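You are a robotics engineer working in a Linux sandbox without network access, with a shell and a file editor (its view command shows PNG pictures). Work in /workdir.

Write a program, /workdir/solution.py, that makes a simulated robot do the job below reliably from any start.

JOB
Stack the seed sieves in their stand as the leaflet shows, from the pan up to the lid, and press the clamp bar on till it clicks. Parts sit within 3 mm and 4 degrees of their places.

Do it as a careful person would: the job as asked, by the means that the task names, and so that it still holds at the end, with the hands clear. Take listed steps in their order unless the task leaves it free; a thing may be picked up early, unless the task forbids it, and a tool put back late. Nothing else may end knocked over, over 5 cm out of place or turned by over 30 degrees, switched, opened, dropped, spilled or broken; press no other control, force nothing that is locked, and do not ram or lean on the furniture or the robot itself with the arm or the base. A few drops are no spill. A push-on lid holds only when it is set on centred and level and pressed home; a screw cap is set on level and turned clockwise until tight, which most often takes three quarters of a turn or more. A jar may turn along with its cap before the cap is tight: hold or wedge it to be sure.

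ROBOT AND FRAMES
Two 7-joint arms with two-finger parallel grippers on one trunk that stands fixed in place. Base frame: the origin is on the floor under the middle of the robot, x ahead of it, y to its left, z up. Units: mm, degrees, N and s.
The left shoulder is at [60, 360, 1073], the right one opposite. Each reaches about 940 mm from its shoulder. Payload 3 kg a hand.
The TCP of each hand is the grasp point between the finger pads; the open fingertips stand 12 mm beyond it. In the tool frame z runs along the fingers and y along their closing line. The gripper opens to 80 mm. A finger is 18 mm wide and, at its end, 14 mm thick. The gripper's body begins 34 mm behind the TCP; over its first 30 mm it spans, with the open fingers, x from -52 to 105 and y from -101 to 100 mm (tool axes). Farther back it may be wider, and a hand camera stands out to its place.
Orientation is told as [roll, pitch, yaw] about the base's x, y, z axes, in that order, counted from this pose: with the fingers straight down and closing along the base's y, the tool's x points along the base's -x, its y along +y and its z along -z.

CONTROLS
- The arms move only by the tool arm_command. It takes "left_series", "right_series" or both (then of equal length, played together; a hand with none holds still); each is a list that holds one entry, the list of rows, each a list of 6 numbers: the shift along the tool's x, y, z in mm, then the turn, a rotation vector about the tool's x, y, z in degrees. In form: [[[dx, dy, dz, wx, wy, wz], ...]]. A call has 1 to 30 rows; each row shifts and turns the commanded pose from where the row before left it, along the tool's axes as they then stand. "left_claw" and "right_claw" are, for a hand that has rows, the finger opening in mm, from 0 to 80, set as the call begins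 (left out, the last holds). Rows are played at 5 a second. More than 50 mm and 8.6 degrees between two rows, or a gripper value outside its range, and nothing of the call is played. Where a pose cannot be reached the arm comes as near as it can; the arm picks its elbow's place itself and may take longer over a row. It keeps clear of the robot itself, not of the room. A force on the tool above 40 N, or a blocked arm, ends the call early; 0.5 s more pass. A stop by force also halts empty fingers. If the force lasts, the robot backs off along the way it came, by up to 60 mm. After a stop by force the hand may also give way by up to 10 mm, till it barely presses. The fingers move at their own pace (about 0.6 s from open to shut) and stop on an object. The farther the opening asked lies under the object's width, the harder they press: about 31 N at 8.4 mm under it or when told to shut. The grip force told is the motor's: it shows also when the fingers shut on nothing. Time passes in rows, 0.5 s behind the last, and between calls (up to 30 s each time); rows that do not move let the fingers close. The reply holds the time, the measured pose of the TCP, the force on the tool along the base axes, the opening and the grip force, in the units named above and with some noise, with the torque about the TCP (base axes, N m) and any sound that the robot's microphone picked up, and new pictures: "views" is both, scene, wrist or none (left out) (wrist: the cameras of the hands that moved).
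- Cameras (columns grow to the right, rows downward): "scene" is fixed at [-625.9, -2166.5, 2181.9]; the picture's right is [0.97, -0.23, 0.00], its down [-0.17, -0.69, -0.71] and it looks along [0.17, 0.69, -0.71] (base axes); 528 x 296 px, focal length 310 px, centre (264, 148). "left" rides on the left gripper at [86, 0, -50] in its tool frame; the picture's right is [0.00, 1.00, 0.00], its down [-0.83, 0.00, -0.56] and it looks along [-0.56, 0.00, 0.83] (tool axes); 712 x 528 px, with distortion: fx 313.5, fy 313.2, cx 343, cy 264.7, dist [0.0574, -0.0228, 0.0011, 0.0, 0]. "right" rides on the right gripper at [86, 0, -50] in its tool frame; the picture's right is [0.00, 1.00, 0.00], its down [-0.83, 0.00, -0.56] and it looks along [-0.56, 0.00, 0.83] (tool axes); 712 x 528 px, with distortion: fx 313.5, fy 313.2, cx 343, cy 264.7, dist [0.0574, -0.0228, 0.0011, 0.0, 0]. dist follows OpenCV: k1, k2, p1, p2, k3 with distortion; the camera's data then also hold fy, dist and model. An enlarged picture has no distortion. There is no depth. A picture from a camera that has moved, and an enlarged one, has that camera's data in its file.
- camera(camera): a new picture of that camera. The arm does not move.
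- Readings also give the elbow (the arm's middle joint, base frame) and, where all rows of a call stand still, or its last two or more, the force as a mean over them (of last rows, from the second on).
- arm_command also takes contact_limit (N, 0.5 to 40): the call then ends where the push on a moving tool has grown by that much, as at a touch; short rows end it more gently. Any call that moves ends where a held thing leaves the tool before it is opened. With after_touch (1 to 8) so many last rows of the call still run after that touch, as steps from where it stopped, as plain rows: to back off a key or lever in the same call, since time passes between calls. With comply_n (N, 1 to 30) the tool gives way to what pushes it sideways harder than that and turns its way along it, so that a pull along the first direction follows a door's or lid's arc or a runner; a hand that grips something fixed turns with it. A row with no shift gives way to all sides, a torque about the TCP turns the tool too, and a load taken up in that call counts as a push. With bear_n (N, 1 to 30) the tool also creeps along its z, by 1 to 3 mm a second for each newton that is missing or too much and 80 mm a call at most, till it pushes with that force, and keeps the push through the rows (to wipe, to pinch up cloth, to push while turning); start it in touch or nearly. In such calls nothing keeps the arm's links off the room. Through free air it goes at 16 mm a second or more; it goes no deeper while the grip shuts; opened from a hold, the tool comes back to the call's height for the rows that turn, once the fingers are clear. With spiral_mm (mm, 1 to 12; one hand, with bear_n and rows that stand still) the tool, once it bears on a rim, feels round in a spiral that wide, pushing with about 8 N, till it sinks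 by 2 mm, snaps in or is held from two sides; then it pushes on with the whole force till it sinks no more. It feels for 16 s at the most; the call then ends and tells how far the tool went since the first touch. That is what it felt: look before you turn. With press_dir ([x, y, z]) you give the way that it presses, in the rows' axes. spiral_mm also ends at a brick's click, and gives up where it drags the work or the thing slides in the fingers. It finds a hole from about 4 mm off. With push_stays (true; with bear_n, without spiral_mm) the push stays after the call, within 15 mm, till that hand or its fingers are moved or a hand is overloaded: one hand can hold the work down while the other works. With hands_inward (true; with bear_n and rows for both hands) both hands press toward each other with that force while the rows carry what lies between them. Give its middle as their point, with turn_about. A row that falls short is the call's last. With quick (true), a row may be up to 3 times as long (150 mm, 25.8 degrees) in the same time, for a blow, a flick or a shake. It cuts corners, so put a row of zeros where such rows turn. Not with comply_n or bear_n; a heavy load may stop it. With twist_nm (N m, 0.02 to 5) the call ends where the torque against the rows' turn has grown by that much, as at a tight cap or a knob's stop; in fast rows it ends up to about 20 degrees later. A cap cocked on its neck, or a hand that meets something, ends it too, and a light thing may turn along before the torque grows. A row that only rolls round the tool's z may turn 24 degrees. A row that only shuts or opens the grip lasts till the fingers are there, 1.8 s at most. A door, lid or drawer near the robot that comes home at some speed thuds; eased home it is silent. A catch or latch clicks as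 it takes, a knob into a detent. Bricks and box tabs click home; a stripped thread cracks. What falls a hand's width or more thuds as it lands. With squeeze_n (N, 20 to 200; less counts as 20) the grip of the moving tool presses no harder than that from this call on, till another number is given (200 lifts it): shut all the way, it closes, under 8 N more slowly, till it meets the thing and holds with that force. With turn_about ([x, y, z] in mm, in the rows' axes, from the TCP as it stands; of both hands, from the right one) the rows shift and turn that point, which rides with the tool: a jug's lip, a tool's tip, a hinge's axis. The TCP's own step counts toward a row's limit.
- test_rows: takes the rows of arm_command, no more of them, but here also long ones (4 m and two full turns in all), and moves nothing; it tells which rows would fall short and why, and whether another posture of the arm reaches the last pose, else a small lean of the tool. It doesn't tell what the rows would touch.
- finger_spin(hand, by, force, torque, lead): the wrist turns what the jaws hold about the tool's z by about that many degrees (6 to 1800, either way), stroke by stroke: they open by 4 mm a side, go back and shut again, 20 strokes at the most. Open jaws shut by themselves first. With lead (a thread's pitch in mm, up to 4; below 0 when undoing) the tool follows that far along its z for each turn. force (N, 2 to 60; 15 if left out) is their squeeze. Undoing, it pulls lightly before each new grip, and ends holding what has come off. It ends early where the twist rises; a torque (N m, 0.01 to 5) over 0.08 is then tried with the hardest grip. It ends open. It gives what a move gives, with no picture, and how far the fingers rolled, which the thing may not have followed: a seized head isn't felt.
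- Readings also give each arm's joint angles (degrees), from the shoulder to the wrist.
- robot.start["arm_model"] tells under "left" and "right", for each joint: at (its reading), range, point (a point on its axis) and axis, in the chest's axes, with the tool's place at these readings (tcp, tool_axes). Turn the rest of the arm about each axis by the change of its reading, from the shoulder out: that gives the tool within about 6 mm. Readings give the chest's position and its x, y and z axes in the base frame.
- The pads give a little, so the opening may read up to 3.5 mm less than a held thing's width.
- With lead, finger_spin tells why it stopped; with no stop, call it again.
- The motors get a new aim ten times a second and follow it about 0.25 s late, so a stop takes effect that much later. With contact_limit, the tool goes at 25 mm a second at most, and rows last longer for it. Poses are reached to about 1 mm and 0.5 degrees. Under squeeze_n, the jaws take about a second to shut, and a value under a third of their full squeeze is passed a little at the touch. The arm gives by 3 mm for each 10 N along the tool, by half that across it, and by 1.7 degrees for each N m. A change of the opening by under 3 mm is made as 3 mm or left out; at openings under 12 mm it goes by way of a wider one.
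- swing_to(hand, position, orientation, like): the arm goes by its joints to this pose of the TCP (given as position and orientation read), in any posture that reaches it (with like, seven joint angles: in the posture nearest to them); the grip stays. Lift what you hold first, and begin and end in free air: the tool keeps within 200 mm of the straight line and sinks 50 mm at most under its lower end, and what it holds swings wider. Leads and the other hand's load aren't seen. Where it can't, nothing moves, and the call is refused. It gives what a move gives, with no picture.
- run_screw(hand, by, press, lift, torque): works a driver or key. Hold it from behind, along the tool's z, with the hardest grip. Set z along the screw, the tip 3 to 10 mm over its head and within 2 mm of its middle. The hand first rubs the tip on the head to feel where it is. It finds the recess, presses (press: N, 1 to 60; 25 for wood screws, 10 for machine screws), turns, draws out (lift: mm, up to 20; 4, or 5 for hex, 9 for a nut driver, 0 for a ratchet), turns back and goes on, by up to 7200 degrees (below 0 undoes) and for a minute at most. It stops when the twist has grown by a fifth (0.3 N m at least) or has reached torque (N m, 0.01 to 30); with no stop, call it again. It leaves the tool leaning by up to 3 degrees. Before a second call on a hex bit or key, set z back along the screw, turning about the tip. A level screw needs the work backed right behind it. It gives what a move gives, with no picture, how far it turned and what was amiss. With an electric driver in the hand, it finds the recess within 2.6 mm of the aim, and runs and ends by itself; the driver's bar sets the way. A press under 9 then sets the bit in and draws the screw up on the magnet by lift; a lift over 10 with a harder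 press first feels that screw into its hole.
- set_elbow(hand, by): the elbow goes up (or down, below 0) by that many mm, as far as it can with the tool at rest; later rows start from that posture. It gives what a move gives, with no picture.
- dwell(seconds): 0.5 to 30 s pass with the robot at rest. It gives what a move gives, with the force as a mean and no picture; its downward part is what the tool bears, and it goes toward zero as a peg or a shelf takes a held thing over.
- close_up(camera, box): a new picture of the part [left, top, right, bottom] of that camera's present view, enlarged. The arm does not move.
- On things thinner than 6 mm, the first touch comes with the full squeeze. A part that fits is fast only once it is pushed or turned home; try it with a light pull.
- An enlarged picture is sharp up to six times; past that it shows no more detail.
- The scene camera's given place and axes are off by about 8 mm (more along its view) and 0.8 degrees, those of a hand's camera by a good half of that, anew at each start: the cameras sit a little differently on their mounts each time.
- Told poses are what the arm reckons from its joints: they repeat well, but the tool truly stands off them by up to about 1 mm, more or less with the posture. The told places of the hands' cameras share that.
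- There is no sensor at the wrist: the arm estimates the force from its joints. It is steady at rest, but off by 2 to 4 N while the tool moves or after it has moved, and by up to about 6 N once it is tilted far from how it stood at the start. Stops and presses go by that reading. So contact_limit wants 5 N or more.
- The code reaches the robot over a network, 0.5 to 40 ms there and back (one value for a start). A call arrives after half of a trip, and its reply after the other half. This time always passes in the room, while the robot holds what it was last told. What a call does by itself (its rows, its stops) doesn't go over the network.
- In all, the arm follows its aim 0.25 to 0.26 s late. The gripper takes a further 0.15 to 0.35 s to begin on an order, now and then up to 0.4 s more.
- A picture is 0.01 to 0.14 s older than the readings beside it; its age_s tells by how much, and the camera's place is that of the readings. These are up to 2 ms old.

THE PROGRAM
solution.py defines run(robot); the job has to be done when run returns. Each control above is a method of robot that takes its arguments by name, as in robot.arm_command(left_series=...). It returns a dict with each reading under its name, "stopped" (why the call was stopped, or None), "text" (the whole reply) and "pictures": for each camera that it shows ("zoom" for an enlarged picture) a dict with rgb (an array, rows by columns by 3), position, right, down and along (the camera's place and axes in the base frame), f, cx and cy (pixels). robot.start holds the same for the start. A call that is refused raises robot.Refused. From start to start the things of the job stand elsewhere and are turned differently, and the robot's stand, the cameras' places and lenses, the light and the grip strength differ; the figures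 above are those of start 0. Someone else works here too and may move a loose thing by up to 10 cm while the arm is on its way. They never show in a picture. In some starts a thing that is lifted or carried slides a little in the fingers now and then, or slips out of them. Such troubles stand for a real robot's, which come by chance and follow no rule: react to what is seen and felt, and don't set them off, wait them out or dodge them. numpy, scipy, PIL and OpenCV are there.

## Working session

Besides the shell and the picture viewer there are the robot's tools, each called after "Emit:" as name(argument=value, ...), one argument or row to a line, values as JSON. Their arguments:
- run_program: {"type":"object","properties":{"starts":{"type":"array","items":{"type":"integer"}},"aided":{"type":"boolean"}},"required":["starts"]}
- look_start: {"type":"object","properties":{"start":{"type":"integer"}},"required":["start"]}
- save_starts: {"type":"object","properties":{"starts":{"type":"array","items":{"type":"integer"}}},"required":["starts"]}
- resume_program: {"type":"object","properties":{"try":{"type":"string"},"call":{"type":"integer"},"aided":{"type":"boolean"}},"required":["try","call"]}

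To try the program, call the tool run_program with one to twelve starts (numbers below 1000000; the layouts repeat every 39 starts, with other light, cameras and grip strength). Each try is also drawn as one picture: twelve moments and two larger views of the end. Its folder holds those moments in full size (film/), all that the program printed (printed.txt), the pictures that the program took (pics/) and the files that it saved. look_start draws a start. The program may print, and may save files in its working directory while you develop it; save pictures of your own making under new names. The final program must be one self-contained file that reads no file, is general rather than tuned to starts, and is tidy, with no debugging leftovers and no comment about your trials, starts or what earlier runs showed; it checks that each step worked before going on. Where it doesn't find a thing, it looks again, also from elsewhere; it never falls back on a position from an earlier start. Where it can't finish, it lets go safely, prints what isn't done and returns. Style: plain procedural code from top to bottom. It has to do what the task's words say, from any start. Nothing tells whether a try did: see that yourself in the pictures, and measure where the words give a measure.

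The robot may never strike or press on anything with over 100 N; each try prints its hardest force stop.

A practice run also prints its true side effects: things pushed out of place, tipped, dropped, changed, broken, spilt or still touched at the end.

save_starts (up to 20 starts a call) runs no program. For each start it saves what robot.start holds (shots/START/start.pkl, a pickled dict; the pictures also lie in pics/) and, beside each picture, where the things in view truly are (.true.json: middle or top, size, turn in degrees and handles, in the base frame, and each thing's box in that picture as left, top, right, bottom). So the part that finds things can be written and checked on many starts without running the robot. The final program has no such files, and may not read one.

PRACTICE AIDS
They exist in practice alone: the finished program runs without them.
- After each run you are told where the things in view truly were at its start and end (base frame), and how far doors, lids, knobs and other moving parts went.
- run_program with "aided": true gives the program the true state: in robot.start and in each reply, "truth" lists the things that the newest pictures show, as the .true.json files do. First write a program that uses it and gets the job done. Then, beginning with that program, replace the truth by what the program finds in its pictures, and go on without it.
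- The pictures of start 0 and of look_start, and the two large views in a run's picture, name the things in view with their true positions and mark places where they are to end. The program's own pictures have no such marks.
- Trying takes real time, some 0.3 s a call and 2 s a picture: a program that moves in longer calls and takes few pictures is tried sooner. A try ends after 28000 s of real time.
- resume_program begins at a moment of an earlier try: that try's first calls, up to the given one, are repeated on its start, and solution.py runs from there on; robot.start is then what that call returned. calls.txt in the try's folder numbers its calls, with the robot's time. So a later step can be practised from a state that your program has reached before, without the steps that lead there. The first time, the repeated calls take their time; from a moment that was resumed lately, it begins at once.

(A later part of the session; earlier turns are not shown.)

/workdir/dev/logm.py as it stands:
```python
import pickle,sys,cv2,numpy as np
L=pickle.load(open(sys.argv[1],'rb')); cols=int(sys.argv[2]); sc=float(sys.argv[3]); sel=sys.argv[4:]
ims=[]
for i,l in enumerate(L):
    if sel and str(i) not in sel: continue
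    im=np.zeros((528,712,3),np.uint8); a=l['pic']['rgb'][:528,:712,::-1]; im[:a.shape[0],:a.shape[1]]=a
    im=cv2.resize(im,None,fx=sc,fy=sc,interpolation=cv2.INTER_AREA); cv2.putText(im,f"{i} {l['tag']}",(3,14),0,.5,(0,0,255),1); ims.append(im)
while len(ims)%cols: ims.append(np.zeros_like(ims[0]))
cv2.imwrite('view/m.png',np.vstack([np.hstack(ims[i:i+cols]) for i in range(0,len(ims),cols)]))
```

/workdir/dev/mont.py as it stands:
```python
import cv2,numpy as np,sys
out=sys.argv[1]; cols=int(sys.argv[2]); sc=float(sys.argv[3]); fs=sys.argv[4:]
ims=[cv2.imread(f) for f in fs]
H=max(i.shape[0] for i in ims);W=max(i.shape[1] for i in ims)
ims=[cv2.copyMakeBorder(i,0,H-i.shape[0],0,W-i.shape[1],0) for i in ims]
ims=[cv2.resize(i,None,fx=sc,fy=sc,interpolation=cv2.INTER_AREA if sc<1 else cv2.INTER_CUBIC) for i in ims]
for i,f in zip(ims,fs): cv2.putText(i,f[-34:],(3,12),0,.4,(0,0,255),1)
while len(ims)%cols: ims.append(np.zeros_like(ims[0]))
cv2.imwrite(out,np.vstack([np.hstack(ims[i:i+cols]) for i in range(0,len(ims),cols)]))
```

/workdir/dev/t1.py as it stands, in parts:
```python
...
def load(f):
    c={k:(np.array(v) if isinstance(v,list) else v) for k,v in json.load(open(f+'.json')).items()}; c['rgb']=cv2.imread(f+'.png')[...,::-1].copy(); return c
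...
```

```bash
cd /workdir; python3 dev/logm.py runs/007_start1/log.pkl 3 0.9 1 2 4 8 9 10; cp view/m.png view/m1.png; python3 dev/logm.py runs/008_start15/log.pkl 3 0.9 1 5 8 11 14 15; cp view/m.png view/m2.png; python3 dev/mont.py view/m3.png 3 0.8 runs/004_start0/pics/004_zoom.png runs/004_start0/pics/005_zoom.png runs/004_start0/pics/006_zoom.png runs/004_start0/pics/007_zoom.png runs/004_start0/pics/008_zoom.png runs/004_start0/pics/003_right.png
```

```text
(no output)
```

View /workdir/view/m1.png

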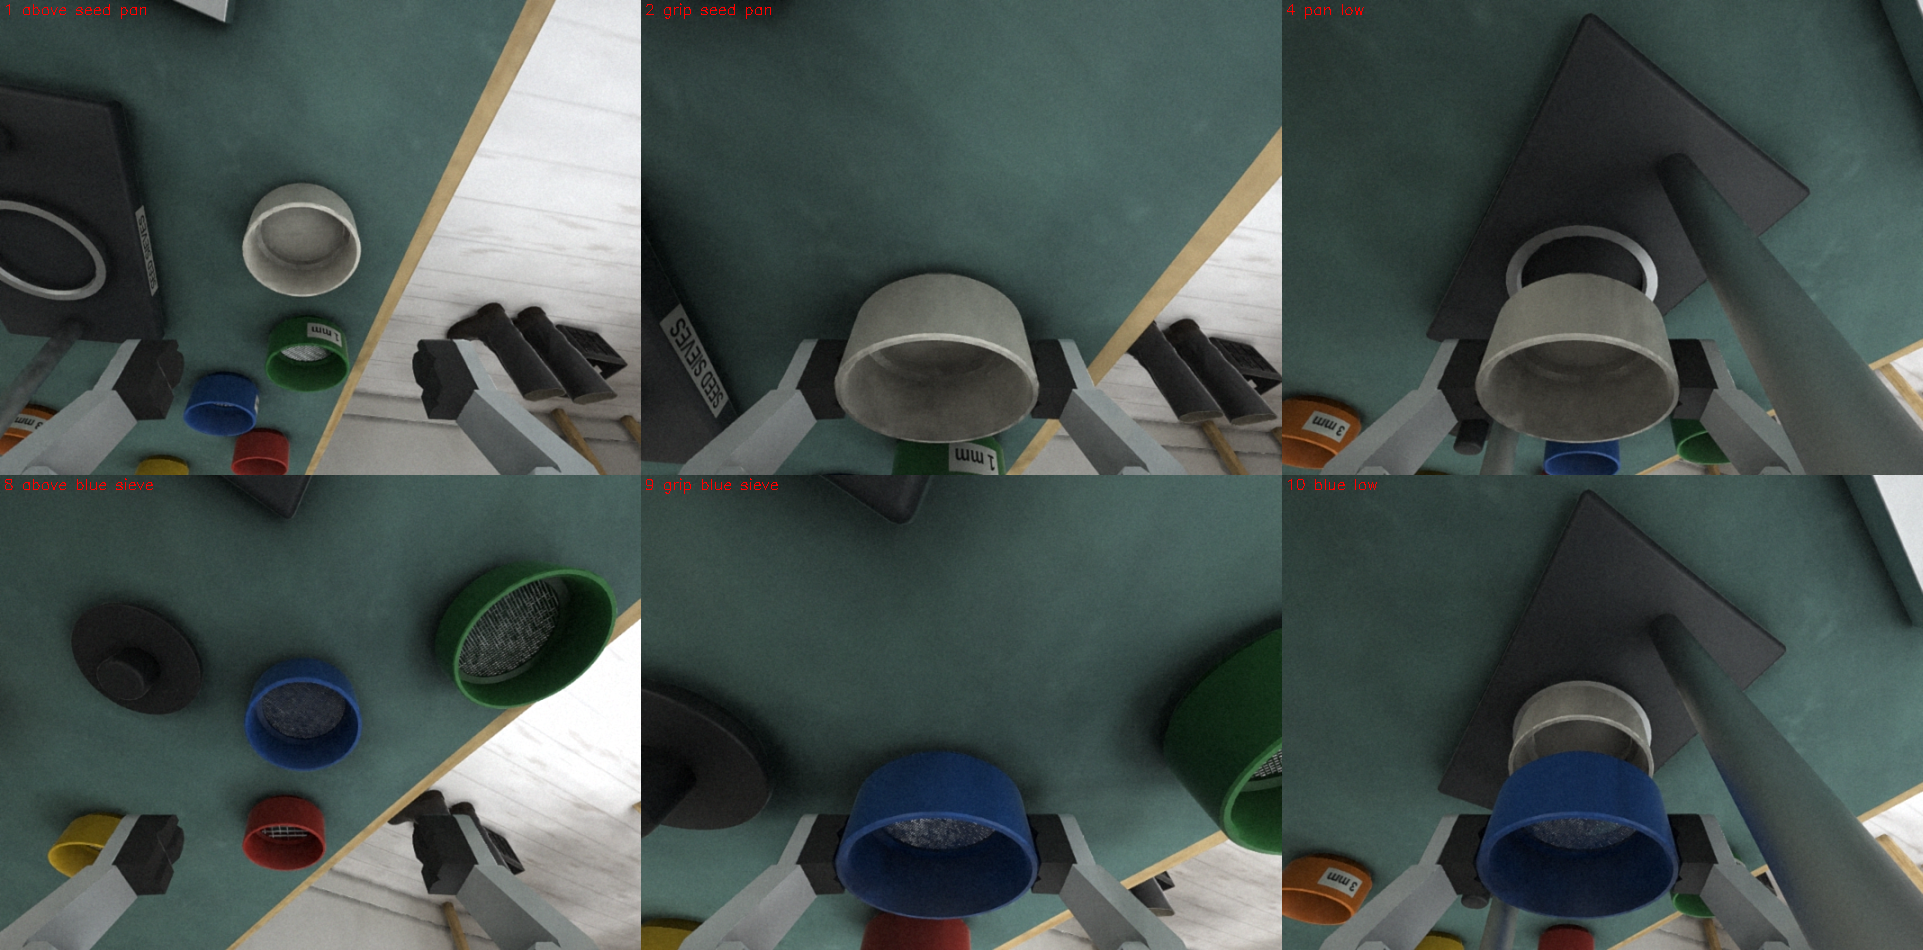

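View /workdir/view/m2.png

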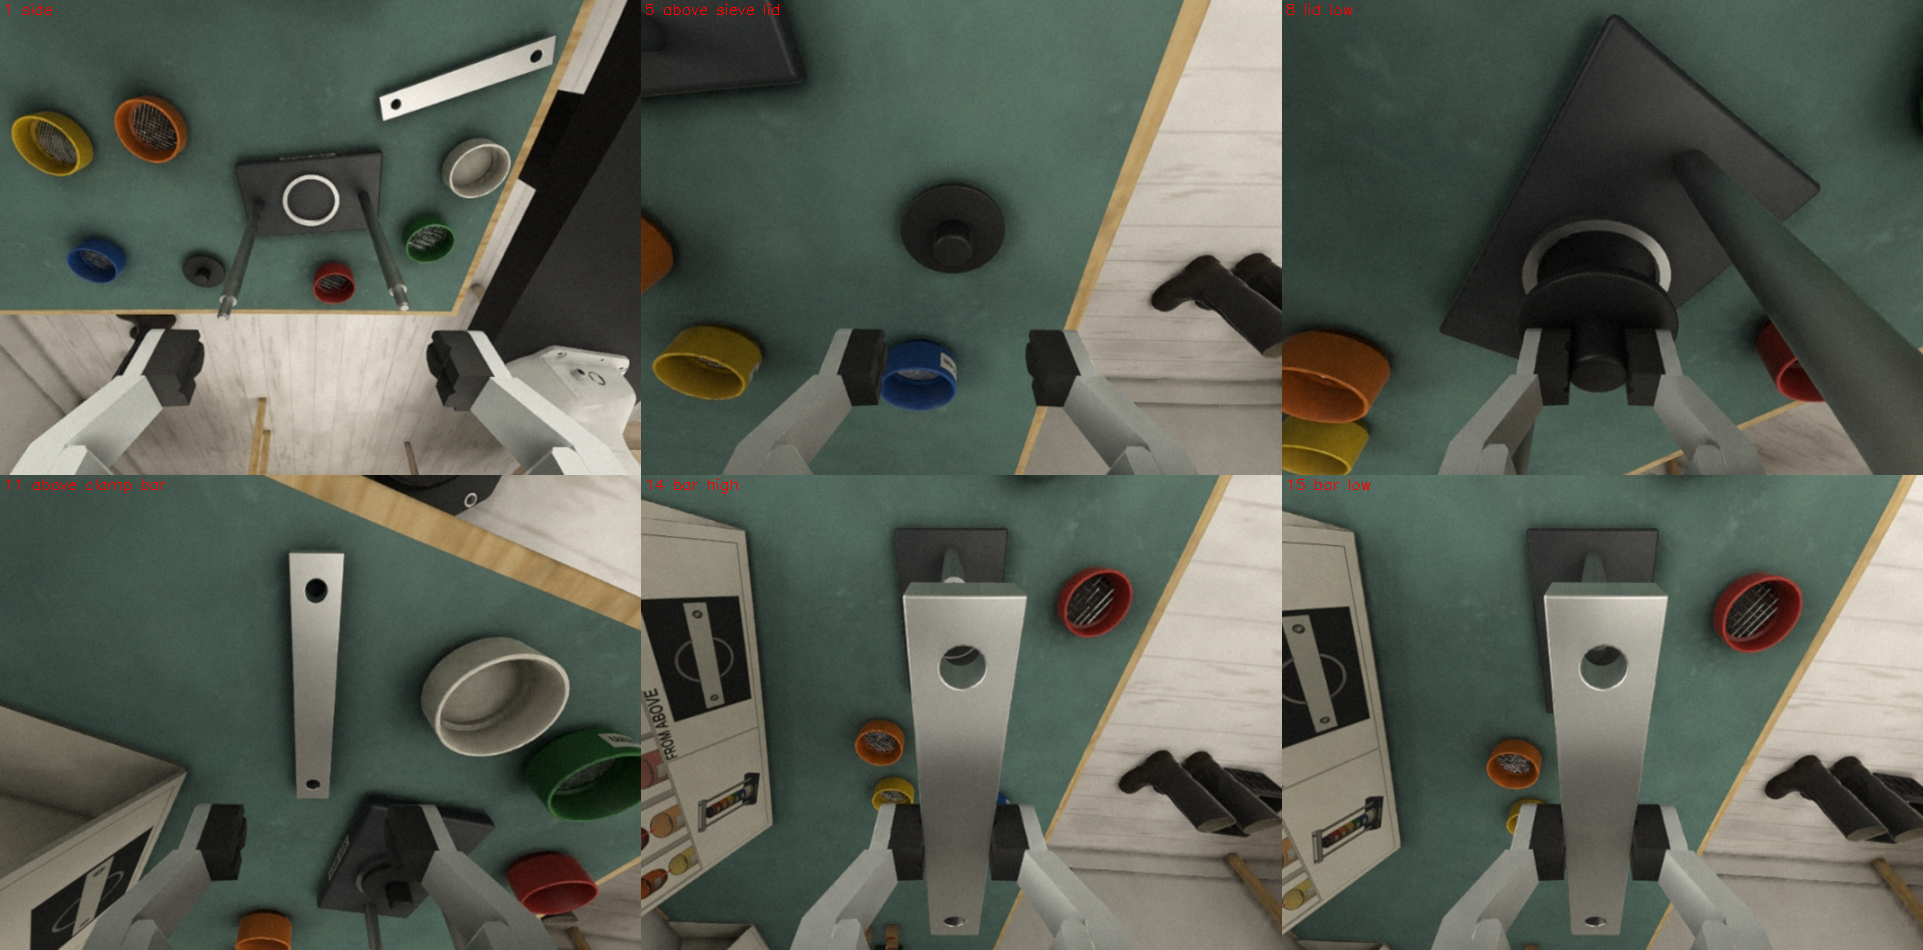

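View /workdir/view/m3.png

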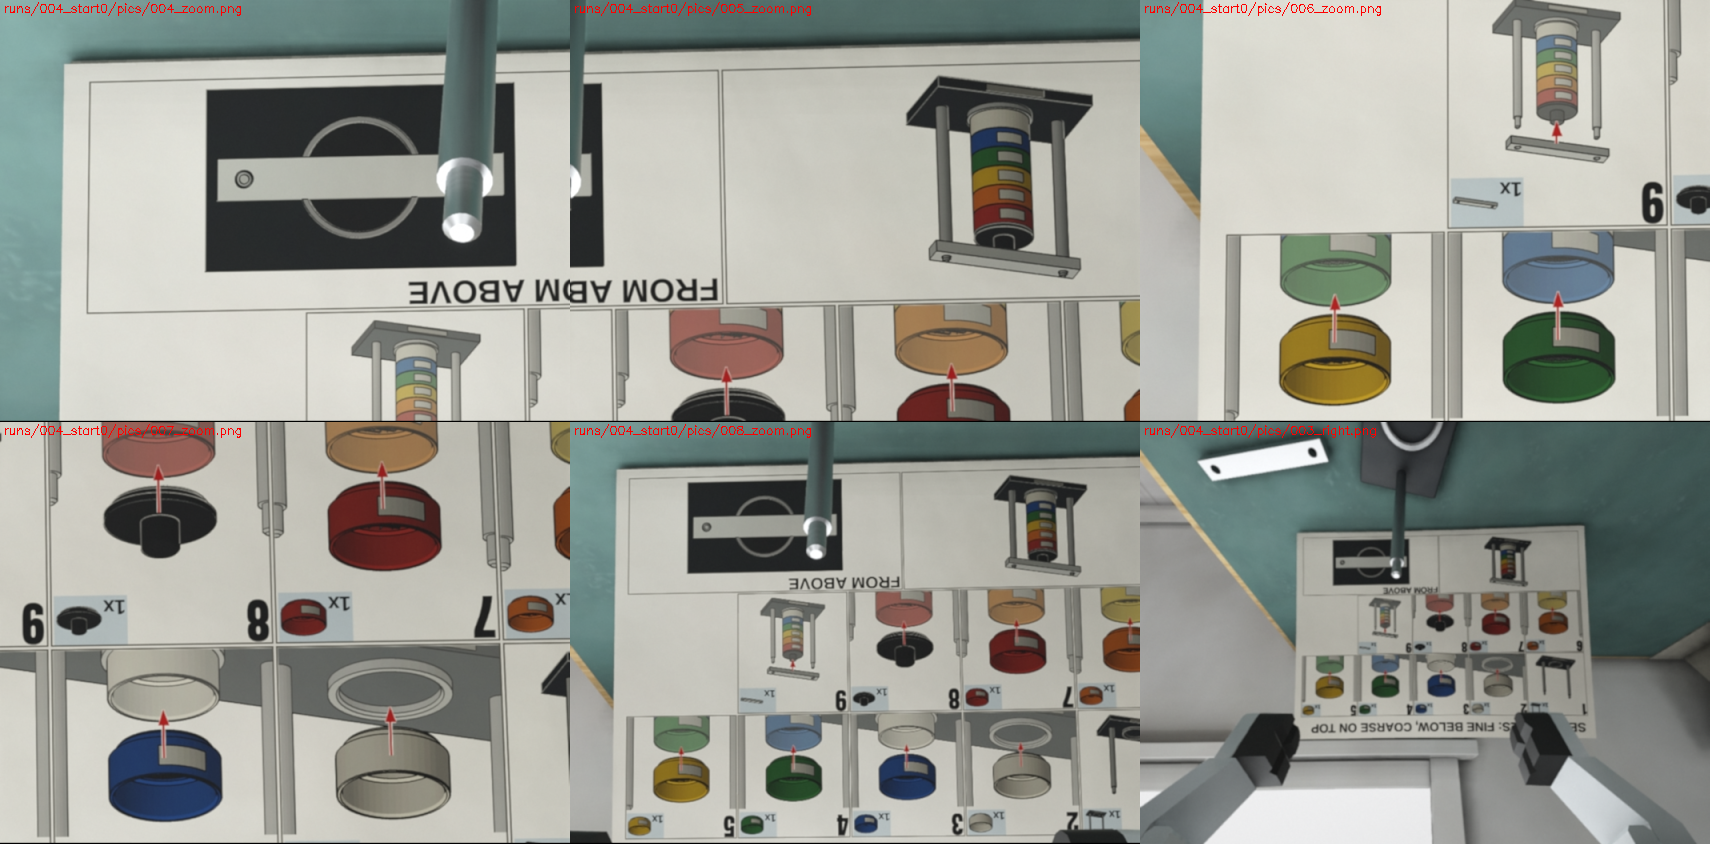

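```bash
cd /workdir; python3 dev/logm.py runs/009_start49/log.pkl 3 0.8 2 3 4 5 6 7; cp view/m.png view/m1.png; python3 dev/logm.py runs/009_start75/log.pkl 3 0.8 2 3 4 5 6 7; python3 -c "
import cv2,numpy as np
cv2.imwrite('view/m.png',np.vstack([cv2.imread('view/m1.png'),cv2.imread('view/m.png')]))"; python3 -c "
import pickle
d=pickle.load(open('shots/0/start.pkl','rb'))
print(d.keys()); print(d['arm_model']); p=d['pictures']['left']; print({k:v for k,v in p.items() if k!='rgb'})
L=pickle.load(open('runs/009_start49/log.pkl','rb')); print(L[5]['truth'][0]); print([t['name'] for t in L[5]['truth']])"
```

```text
dict_keys(['stopped', 'text', 'clock', 'left_position', 'left_orientation', 'left_ft_force', 'left_ft_torque', 'left_gripper_width', 'left_grasp_force', 'left_joint angles', 'left_elbow', 'right_position', 'right_orientation', 'right_ft_force', 'right_ft_torque', 'right_gripper_width', 'right_grasp_force', 'right_joint angles', 'right_elbow', 'chest position', 'chest axes', 'pictures', 'arm_model'])
{'left': {'at': [8.54, 15.4, 5.52, 106.57, -1.73, 58.1, 14.8], 'range': [[-164.0, 164.0], [-99.0, 99.0], [-164.0, 164.0], [6.0, 174.0], [-164.0, 164.0], [-33.0, 179.0], [-209.0, 119.0]], 'point': [[60.0, 360.0, 0.0], [60.0, 360.0, 0.0], [143.0, 347.5, 304.7], [220.1, 327.9, 282.8], [578.1, 236.1, 150.0], [578.1, 236.1, 150.0], [663.2, 213.6, 43.0]], 'axis': [[0.0, 0.0, -1.0], [0.1485, 0.9889, 0.0], [-0.2626, 0.0394, -0.9641], [0.2396, 0.9705, -0.0256], [-0.8209, 0.2166, 0.5284], [0.2552, 0.9669, 0.0001], [-0.0001, -0.0001, 1.0]], 'slides': [False, False, False, False, False, False, False], 'tcp': [663.2, 213.6, -57.0], 'tool_axes': [[-1.0, -0.0003, -0.0001], [-0.0003, 1.0, 0.0001], [0.0001, 0.0001, -1.0]]}, 'right': {'at': [5.51, -14.43, 5.56, 130.52, 1.55, 63.88,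 10.29], 'range': [[-164.0, 164.0], [-99.0, 99.0], [-164.0, 164.0], [6.0, 174.0], [-164.0, 164.0], [-33.0, 179.0], [-209.0, 119.0]], 'point': [[60.0, -360.0, 0.0], [60.0, -360.0, 0.0], [-18.4, -367.6, 306.0], [60.0, -352.0, 326.5], [434.6, -282.2, 231.3], [434.6, -282.2, 231.3], [521.2, -266.6, 124.3]], 'axis': [[0.0, 0.0, 1.0], [-0.096, 0.9954, 0.0], [-0.2481, -0.0239, 0.9684], [-0.189, 0.9817, -0.0242], [0.8834, 0.1593, -0.4407], [-0.1774, 0.9841, 0.0001], [-0.0005, 0.0, -1.0]], 'slides': [False, False, False, False, False, False, False], 'tcp': [521.1, -266.6, 24.3], 'tool_axes': [[-1.0, 0.0013, 0.0005], [0.0013, 1.0, 0.0], [-0.0005, 0.0, -1.0]]}}
{'position': array([ 576.7,  213.7, 1065.9]), 'right': array([0.    , 1.    , 0.0015]), 'down': array([ 8.269e-01, -8.000e-04,  5.624e-01]), 'along': array([ 0.5624,  0.0012, -0.8269]), 'f': 313.5, 'cx': 343.0, 'cy': 264.7, 'fy': 313.2, 'dist': array([ 0.0574, -0.0228,  0.0011,  0.    ,  0.    ]), 'model': 'radial', 'age_s': 0.03}
{'name': 'sieve stand', 'centre': [621.0, 10.0, 832.0], 'size': [160.0, 96.0, 183.0], 'yaw': -175.0, 'tilt': 0, 'foot_top_z': [740.0, 923.0]}
['sieve stand', 'seed pan', 'blue sieve', 'green sieve', 'yellow sieve', 'orange sieve', 'red sieve', 'sieve lid', 'clamp bar', 'leaflet']
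```

View /workdir/view/m.png

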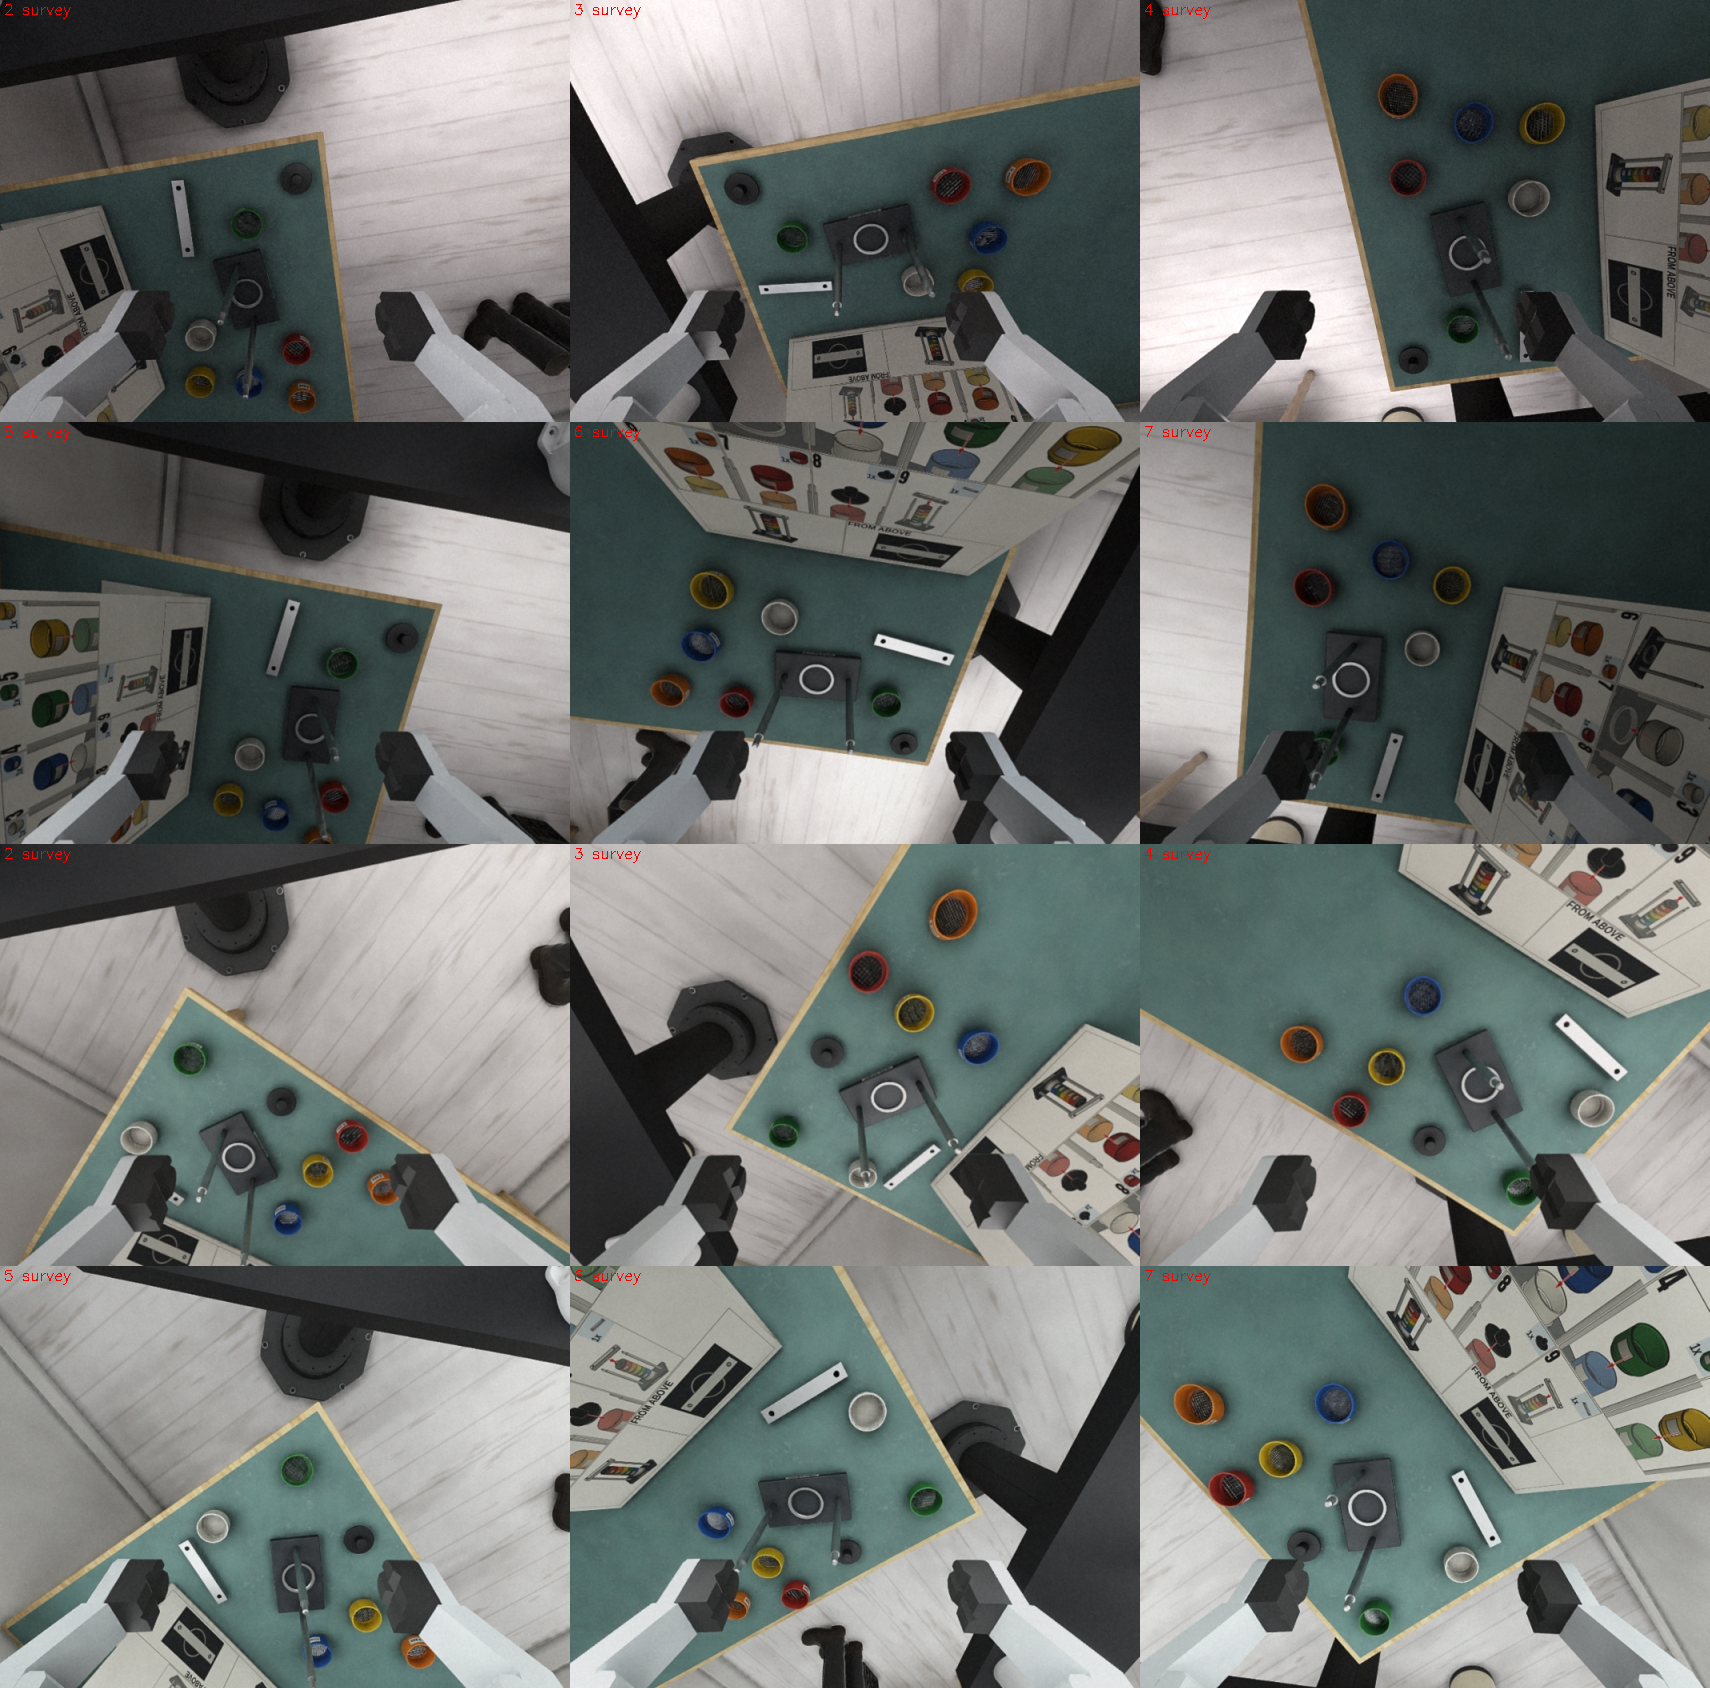

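```bash
mkdir -p /workdir/src; cd /workdir; cat > src/a_head.py <<'EOF'
"""Stack the seed sieves in their stand and press the clamp bar on.

Lengths are in mm, angles in degrees. A pose is a position and a matrix whose columns are its axes.
The place of a thing is the middle of its underside, and its yaw.
"""
import cv2
import numpy as np
from scipy.optimize import least_squares
from scipy.spatial.transform import Rotation

# The parts, in the leaflet's order. The sieves' labels all face one long side of the stand.
SIEVES = ["blue", "green", "yellow", "orange", "red"]
STACK = ["pan"] + SIEVES + ["lid"]
PARTS = STACK + ["bar"]
HUES = {"blue": 137, "green": -140, "yellow": -81, "orange": -58, "red": -7}
TABLE = 740.0
RADIUS, HEIGHT, SPIGOT, PITCH = 29.0, 27.0, 6.0, 21.0
LABEL_ARC, LABEL_LOW, LABEL_HIGH = 54.0, 10.0, 20.0
BAR = (148.0, 22.0, 12.0)
BASE = (160.0, 96.0, 14.0)
POST_OFFSET, POST_HEIGHT = 60.0, 183.0
LEAFLET = (420.0, 193.0, 265.0)

# The robot.
SIDE = {"left": 1, "right": -1}
UP = np.array([0.0, 0.0, 1.0])
FINGERS_DOWN = np.diag([-1.0, 1.0, -1.0])

# The map of the table.
CELL = 3.0
GRID = np.stack(np.meshgrid(np.arange(120, 1250, CELL), np.arange(-720, 560, CELL)), -1)


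# ---------------------------------------------------------------- geometry

def wrap(angle):
    return (angle + 180.0) % 360.0 - 180.0


def heading(angle):
    a = np.radians(angle)
    return np.stack([np.cos(a), np.sin(a), np.zeros_like(a)], -1)


def bearing(vector):
    return np.degrees(np.arctan2(vector[..., 1], vector[..., 0]))


def turned(vector):
    return Rotation.from_rotvec(vector, degrees=True).as_matrix()


def ramp(value, zero, one):
    return np.clip((value - zero) / (one - zero), 0.0, 1.0)


def tool_axes(yaw, pitch=0.0):
    """With no pitch the fingers point down and the camera looks towards yaw."""
    return turned(UP * yaw) @ turned([0.0, pitch, 0.0]) @ FINGERS_DOWN


def tool_pose(reading, hand):
    axes = Rotation.from_euler("xyz", reading[hand + "_orientation"], degrees=True).as_matrix()
    return np.array(reading[hand + "_position"], float), axes @ FINGERS_DOWN


def finger_boxes(opening):
    """Middles and half sizes, in the tool frame."""
    return [((0, side * (opening / 2 + out), z), half) for side in (1, -1)
            for out, z, half in ((7.25, 1, (9, 7.25, 11)), (13.5, -22, (11, 13.5, 12)))]

EOF
cat > src/b_vision.py <<'EOF'

# ---------------------------------------------------------------- pictures

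def camera_pose(view):
    """Place and axes (right, down, along) of the camera, with the measured error of its mount."""
    picture, mount = view["picture"], view["mount"]
    axes = np.array([picture["right"], picture["down"], picture["along"]]).T
    return picture["position"] + axes @ mount[:3], axes @ turned(mount[3:])


def project(view, points):
    picture = view["picture"]
    eye, axes = camera_pose(view)
    local = (points - eye) @ axes
    depth = np.maximum(local[..., 2], 1e-3)
    x, y = local[..., 0] / depth, local[..., 1] / depth
    k1, k2, p1, p2, _ = picture["dist"]
    r2 = np.minimum(x * x + y * y, 2.5)
    stretch = 1 + k1 * r2 + k2 * r2 * r2
    u = x * stretch + 2 * p1 * x * y + p2 * (r2 + 2 * x * x)
    v = y * stretch + 2 * p2 * x * y + p1 * (r2 + 2 * y * y)
    return np.stack([picture["cx"] + picture["f"] * u, picture["cy"] + picture["fy"] * v], -1)


def sample(image, pixels):
    pixels = np.clip(pixels, -1e4, 1e4).astype(np.float32)
    return cv2.remap(image, pixels[..., 0], pixels[..., 1], cv2.INTER_LINEAR)


def make_view(reading, hand, mount):
    """A picture with maps that tell how much each pixel looks like the table and like each thing."""
    view = {"picture": reading["pictures"][hand], "hand": hand, "mount": mount}
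    light = cv2.GaussianBlur(view["picture"]["rgb"].astype(np.float32), (0, 0), 0.8) + 4
    red, blue = np.log(light[..., 0] / light[..., 1]), np.log(light[..., 2] / light[..., 1])
    teal = (red < -0.15) & (red > -0.8) & (np.abs(blue + 0.05) < 0.25)
    red, blue = [tint - (np.median(tint[teal]) if teal.any() else 0) for tint in (red, blue)]
    table = ramp(np.hypot(red, 0.7 * blue), 0.2, 0.07)
    hue = np.degrees(np.arctan2(blue - 0.04, red - 0.25))
    colour = np.hypot(blue - 0.04, red - 0.25)
    grey = ramp(red, 0.05, 0.2) * ramp(colour, 0.45, 0.25)
    around = [cv2.blur(cv2.blur(image, (91, 91)), (91, 91)) + 0.02 * image.mean() + 1e-6
              for image in (table * light[..., 1], table)]
    bright = light[..., 1] * around[1] / around[0]

    free = np.ones(table.shape, np.float32)
    position, axes = tool_pose(reading, hand)
    corners = np.array([(x, y, z) for x in (1, -1) for y in (1, -1) for z in (1, -1)])
    for middle, half in finger_boxes(reading[hand + "_gripper_width"]):
        pixels = project(view, position + (middle + corners * (np.array(half) + 4)) @ axes.T)
        cv2.fillConvexPoly(free, cv2.convexHull(pixels.astype(np.int32)), 0)

    view["maps"] = {name: ramp(colour, 0.35, 0.7) * ramp(np.abs(wrap(hue - own)), width, width / 2)
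                    for (name, own), width in zip(HUES.items(), (40, 28, 16, 16, 32))}
    view["maps"].update(free=free, table=table, grey=grey, shine=np.log(light.sum(-1)),
                        light=grey * ramp(bright, 0.65, 1.0), dark=grey * ramp(bright, 1.2, 0.8))
    return view


# ---------------------------------------------------------------- finding things on the table

def table_map(views, channel, height):
    """One map of every view, laid on a level plane, and where each view sees that plane."""
    plane = np.dstack([GRID, np.full(GRID.shape[:2], TABLE + height)])
    pixels = [project(view, plane) for view in views]
    seen = np.array([sample(view["maps"]["free"], at) for view, at in zip(views, pixels)])
    return np.array([sample(view["maps"][channel], at) for view, at in zip(views, pixels)]) * seen, seen


def mean_map(views, channel, height):
    values, seen = table_map(views, channel, height)
    return values.sum(0) / np.maximum(seen.sum(0), 1)


def share(image, mask):
    return cv2.filter2D(image, -1, (mask / mask.sum()).astype(np.float32), borderType=cv2.BORDER_CONSTANT)


def stencil(size, yaw):
    """For the cells round the middle: how far outside a disc (yaw None) or a rectangle they lie."""
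    cells = int((np.hypot(size[0], size[1]) / 2 + 40) / CELL)
    x, y = np.meshgrid(*[np.arange(-cells, cells + 1) * CELL] * 2)
    if yaw is None:
        return np.hypot(x, y) - size[0] / 2
    c, s, _ = heading(yaw)
    return np.maximum(np.abs(x * c + y * s) - size[0] / 2, np.abs(y * c - x * s) - size[1] / 2)


def best_match(scores, yaws):
    which, row, column = np.unravel_index(np.argmax(scores), np.shape(scores))
    place = {"centre": np.append(GRID[row, column], TABLE), "yaw": yaws[which]}
    return place, scores[which][row, column]


def search(views, name):
    """The spot where the thing's colour fills its shape with table all round it, and how well it does."""
    channel = {"pan": "light", "bar": "light", "lid": "dark", "stand": "dark"}.get(name, name)
    height = {"lid": 8, "bar": 10, "stand": 10}.get(name, 18)
    size = {"bar": BAR, "stand": BASE}.get(name, (2 * RADIUS, 2 * RADIUS))
    own, table = mean_map(views, channel, height), mean_map(views, "table", height)
    yaws = np.arange(0.0, 180.0, 5.0) if name in ("bar", "stand") else [None]
    scores = []
    for yaw in yaws:
        out = stencil(size, yaw)
        inside, beside = (out < 0) & (out > (-9 if name in SIEVES else -50)), (out > 8) & (out < 20)
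        scores.append((share(own, inside) - share(own, beside)) * share(table, beside))
    return best_match(scores, yaws)


def bare_table(views):
    """Where some view shows the table's top."""
    return np.array([cv2.blur(layer, (3, 3)) for layer in table_map(views, "table", 0)[0]]).max(0)


def find_leaflet(views):
    """A leaflet is a large rectangle that no view shows as table, with table round it."""
    bare = bare_table(views)
    paper = mean_map(views, "grey", 0) * (1 - bare)
    yaws = np.arange(0.0, 180.0, 3.0)
    scores = []
    for yaw in yaws:
        out = stencil(LEAFLET, yaw)
        scores.append(share(paper - 2 * bare, out < -3) * ramp(share(bare, (out > 3) & (out < 25)), 0.25, 1.0))
    return best_match(scores, yaws)

EOF
cat > dev/data.py <<'EOF'
import pickle,glob,sys,numpy as np,cv2,importlib.util
from scipy.spatial.transform import Rotation as Rot
NAMES={'seed pan':'pan','sieve lid':'lid','clamp bar':'bar','sieve stand':'stand','leaflet':'leaflet',**{c+' sieve':c for c in 'blue green yellow orange red'.split()}}
def load(parts='a_head b_vision c_fit d_plan e_act'.split()):
    import types,os
    m=types.ModuleType('sol'); src=''.join(open(f'/workdir/src/{p}.py').read() for p in parts if os.path.exists(f'/workdir/src/{p}.py'))
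    open('/tmp/sol.py','w').write(src); exec(compile(src,'/tmp/sol.py','exec'),m.__dict__); return m
def reading(l,w=80):
    h=l['hand']; p,R=l['pose']
    return {'pictures':{h:l['pic']},h+'_position':p,h+'_orientation':Rot.from_matrix(R@np.diag([-1.,1,-1])).as_euler('xyz',degrees=True),h+'_gripper_width':w}
def truth(L):
    T={}
    for l in L:
        for t in l['truth'] or []:
            if t['name'] in NAMES: T.setdefault(NAMES[t['name']],t)
    return T
SURVEYS=sorted(glob.glob('/workdir/runs/009_start*/log.pkl'))
EOF
cat > dev/t_search.py <<'EOF'
import sys,time; sys.path.insert(0,'/workdir/dev')
from data import *
S=load(); tiles=[]
for f in SURVEYS:
    L=pickle.load(open(f,'rb')); T=truth(L); t0=time.time()
    V=[S.make_view(reading(l),l['hand'],np.zeros(6)) for l in L[2:]]; t1=time.time(); o=[]
    for n in S.PARTS+['stand','leaflet']:
        pl,sc=S.search(V,n) if n!='leaflet' else S.find_leaflet(V)
        t=T.get(n)
        e=np.hypot(*(pl['centre'][:2]-t['centre'][:2])) if t else -1
        o.append(f"{n[:3]} {sc:.2f} {e:.0f}"+(f"/{S.wrap(2*(pl['yaw']-t['yaw']))/2:.0f}" if pl['yaw'] is not None and t else ''))
    print(f[-10:-8],' | '.join(o),round(t1-t0,1),round(time.time()-t1,1))
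    tiles.append(np.dstack([S.mean_map(V,'dark',8),S.bare_table(V),S.mean_map(V,'light',10)]))
cv2.imwrite('view/m.png',255*np.vstack([np.hstack(tiles[i:i+4]) for i in (0,4,8)]))
EOF
python3 dev/t_search.py
```

```text
39 pan 0.71 7 | blu 0.53 1 | gre 0.60 3 | yel 0.74 2 | ora 0.55 2 | red 0.62 2 | lid 0.75 3 | bar 0.90 6/1 | sta 0.78 1/2 | lea 0.23 4/1 0.4 5.6
42 pan 0.82 1 | blu 0.64 1 | gre 0.66 2 | yel 0.77 2 | ora 0.68 1 | red 0.71 3 | lid 0.88 2 | bar 0.94 2/1 | sta 0.51 6/-3 | lea 0.53 5/-1 0.5 6.2
47 pan 0.76 4 | blu 0.58 2 | gre 0.46 2 | yel 0.63 3 | ora 0.56 2 | red 0.65 4 | lid 0.85 2 | bar 0.87 1/-1 | sta 0.79 2/-1 | lea 0.55 10/-1 0.3 5.2
49 pan 0.64 1 | blu 0.32 5 | gre 0.40 4 | yel 0.40 0 | ora 0.35 2 | red 0.42 1 | lid 0.69 4 | bar 0.74 3/1 | sta 0.71 5/0 | lea 0.51 6/-1 0.3 5.4
52 pan 0.63 4 | blu 0.56 3 | gre 0.67 2 | yel 0.78 1 | ora 0.67 1 | red 0.65 1 | lid 0.87 0 | bar 0.93 1/-1 | sta 0.76 5/1 | lea 0.45 6/-1 0.3 5.4
60 pan 0.74 1 | blu 0.65 2 | gre 0.62 4 | yel 0.76 4 | ora 0.56 4 | red 0.68 3 | lid 0.71 4 | bar 0.88 2/2 | sta 0.77 3/-2 | lea 0.54 4/-2 0.4 5.7
62 pan 0.46 3 | blu 0.31 6 | gre 0.34 6 | yel 0.42 4 | ora 0.29 7 | red 0.34 5 | lid 0.75 3 | bar 0.38 33/-2 | sta 0.73 4/-1 | lea 0.51 11/3 0.4 5.3
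64 pan 0.77 1 | blu 0.51 3 | gre 0.26 5 | yel 0.75 1 | ora 0.61 3 | red 0.58 3 | lid 0.88 6 | bar 0.85 3/1 | sta 0.81 4/2 | lea 0.45 9/3 0.3 4.8
71 pan 0.73 1 | blu 0.39 0 | gre 0.36 6 | yel 0.56 2 | ora 0.32 4 | red 0.46 2 | lid 0.51 3 | bar 0.71 1/0 | sta 0.76 2/3 | lea 0.40 7/0 0.3 4.7
73 pan 0.74 3 | blu 0.47 1 | gre 0.56 4 | yel 0.61 1 | ora 0.54 2 | red 0.62 1 | lid 0.83 3 | bar 0.80 4/0 | sta 0.79 2/3 | lea 0.50 8/2 0.3 4.8
75 pan 0.72 6 | blu 0.55 1 | gre 0.74 2 | yel 0.82 1 | ora 0.73 1 | red 0.62 0 | lid 0.86 1 | bar 0.89 4/1 | sta 0.77 1/-1 | lea 0.28 4/-2 0.3 4.6
77 pan 0.52 7 | blu 0.33 2 | gre 0.19 23 | yel 0.40 12 | ora 0.19 7 | red 0.30 3 | lid 0.69 6 | bar 0.56 15/2 | sta 0.66 6/0 | lea 0.16 6/1 0.3 4.4[ WARN:0@69.462] global loadsave.cpp:1063 imwrite_ Unsupported depth image for selected encoder is fallbacked to CV_8U.
```

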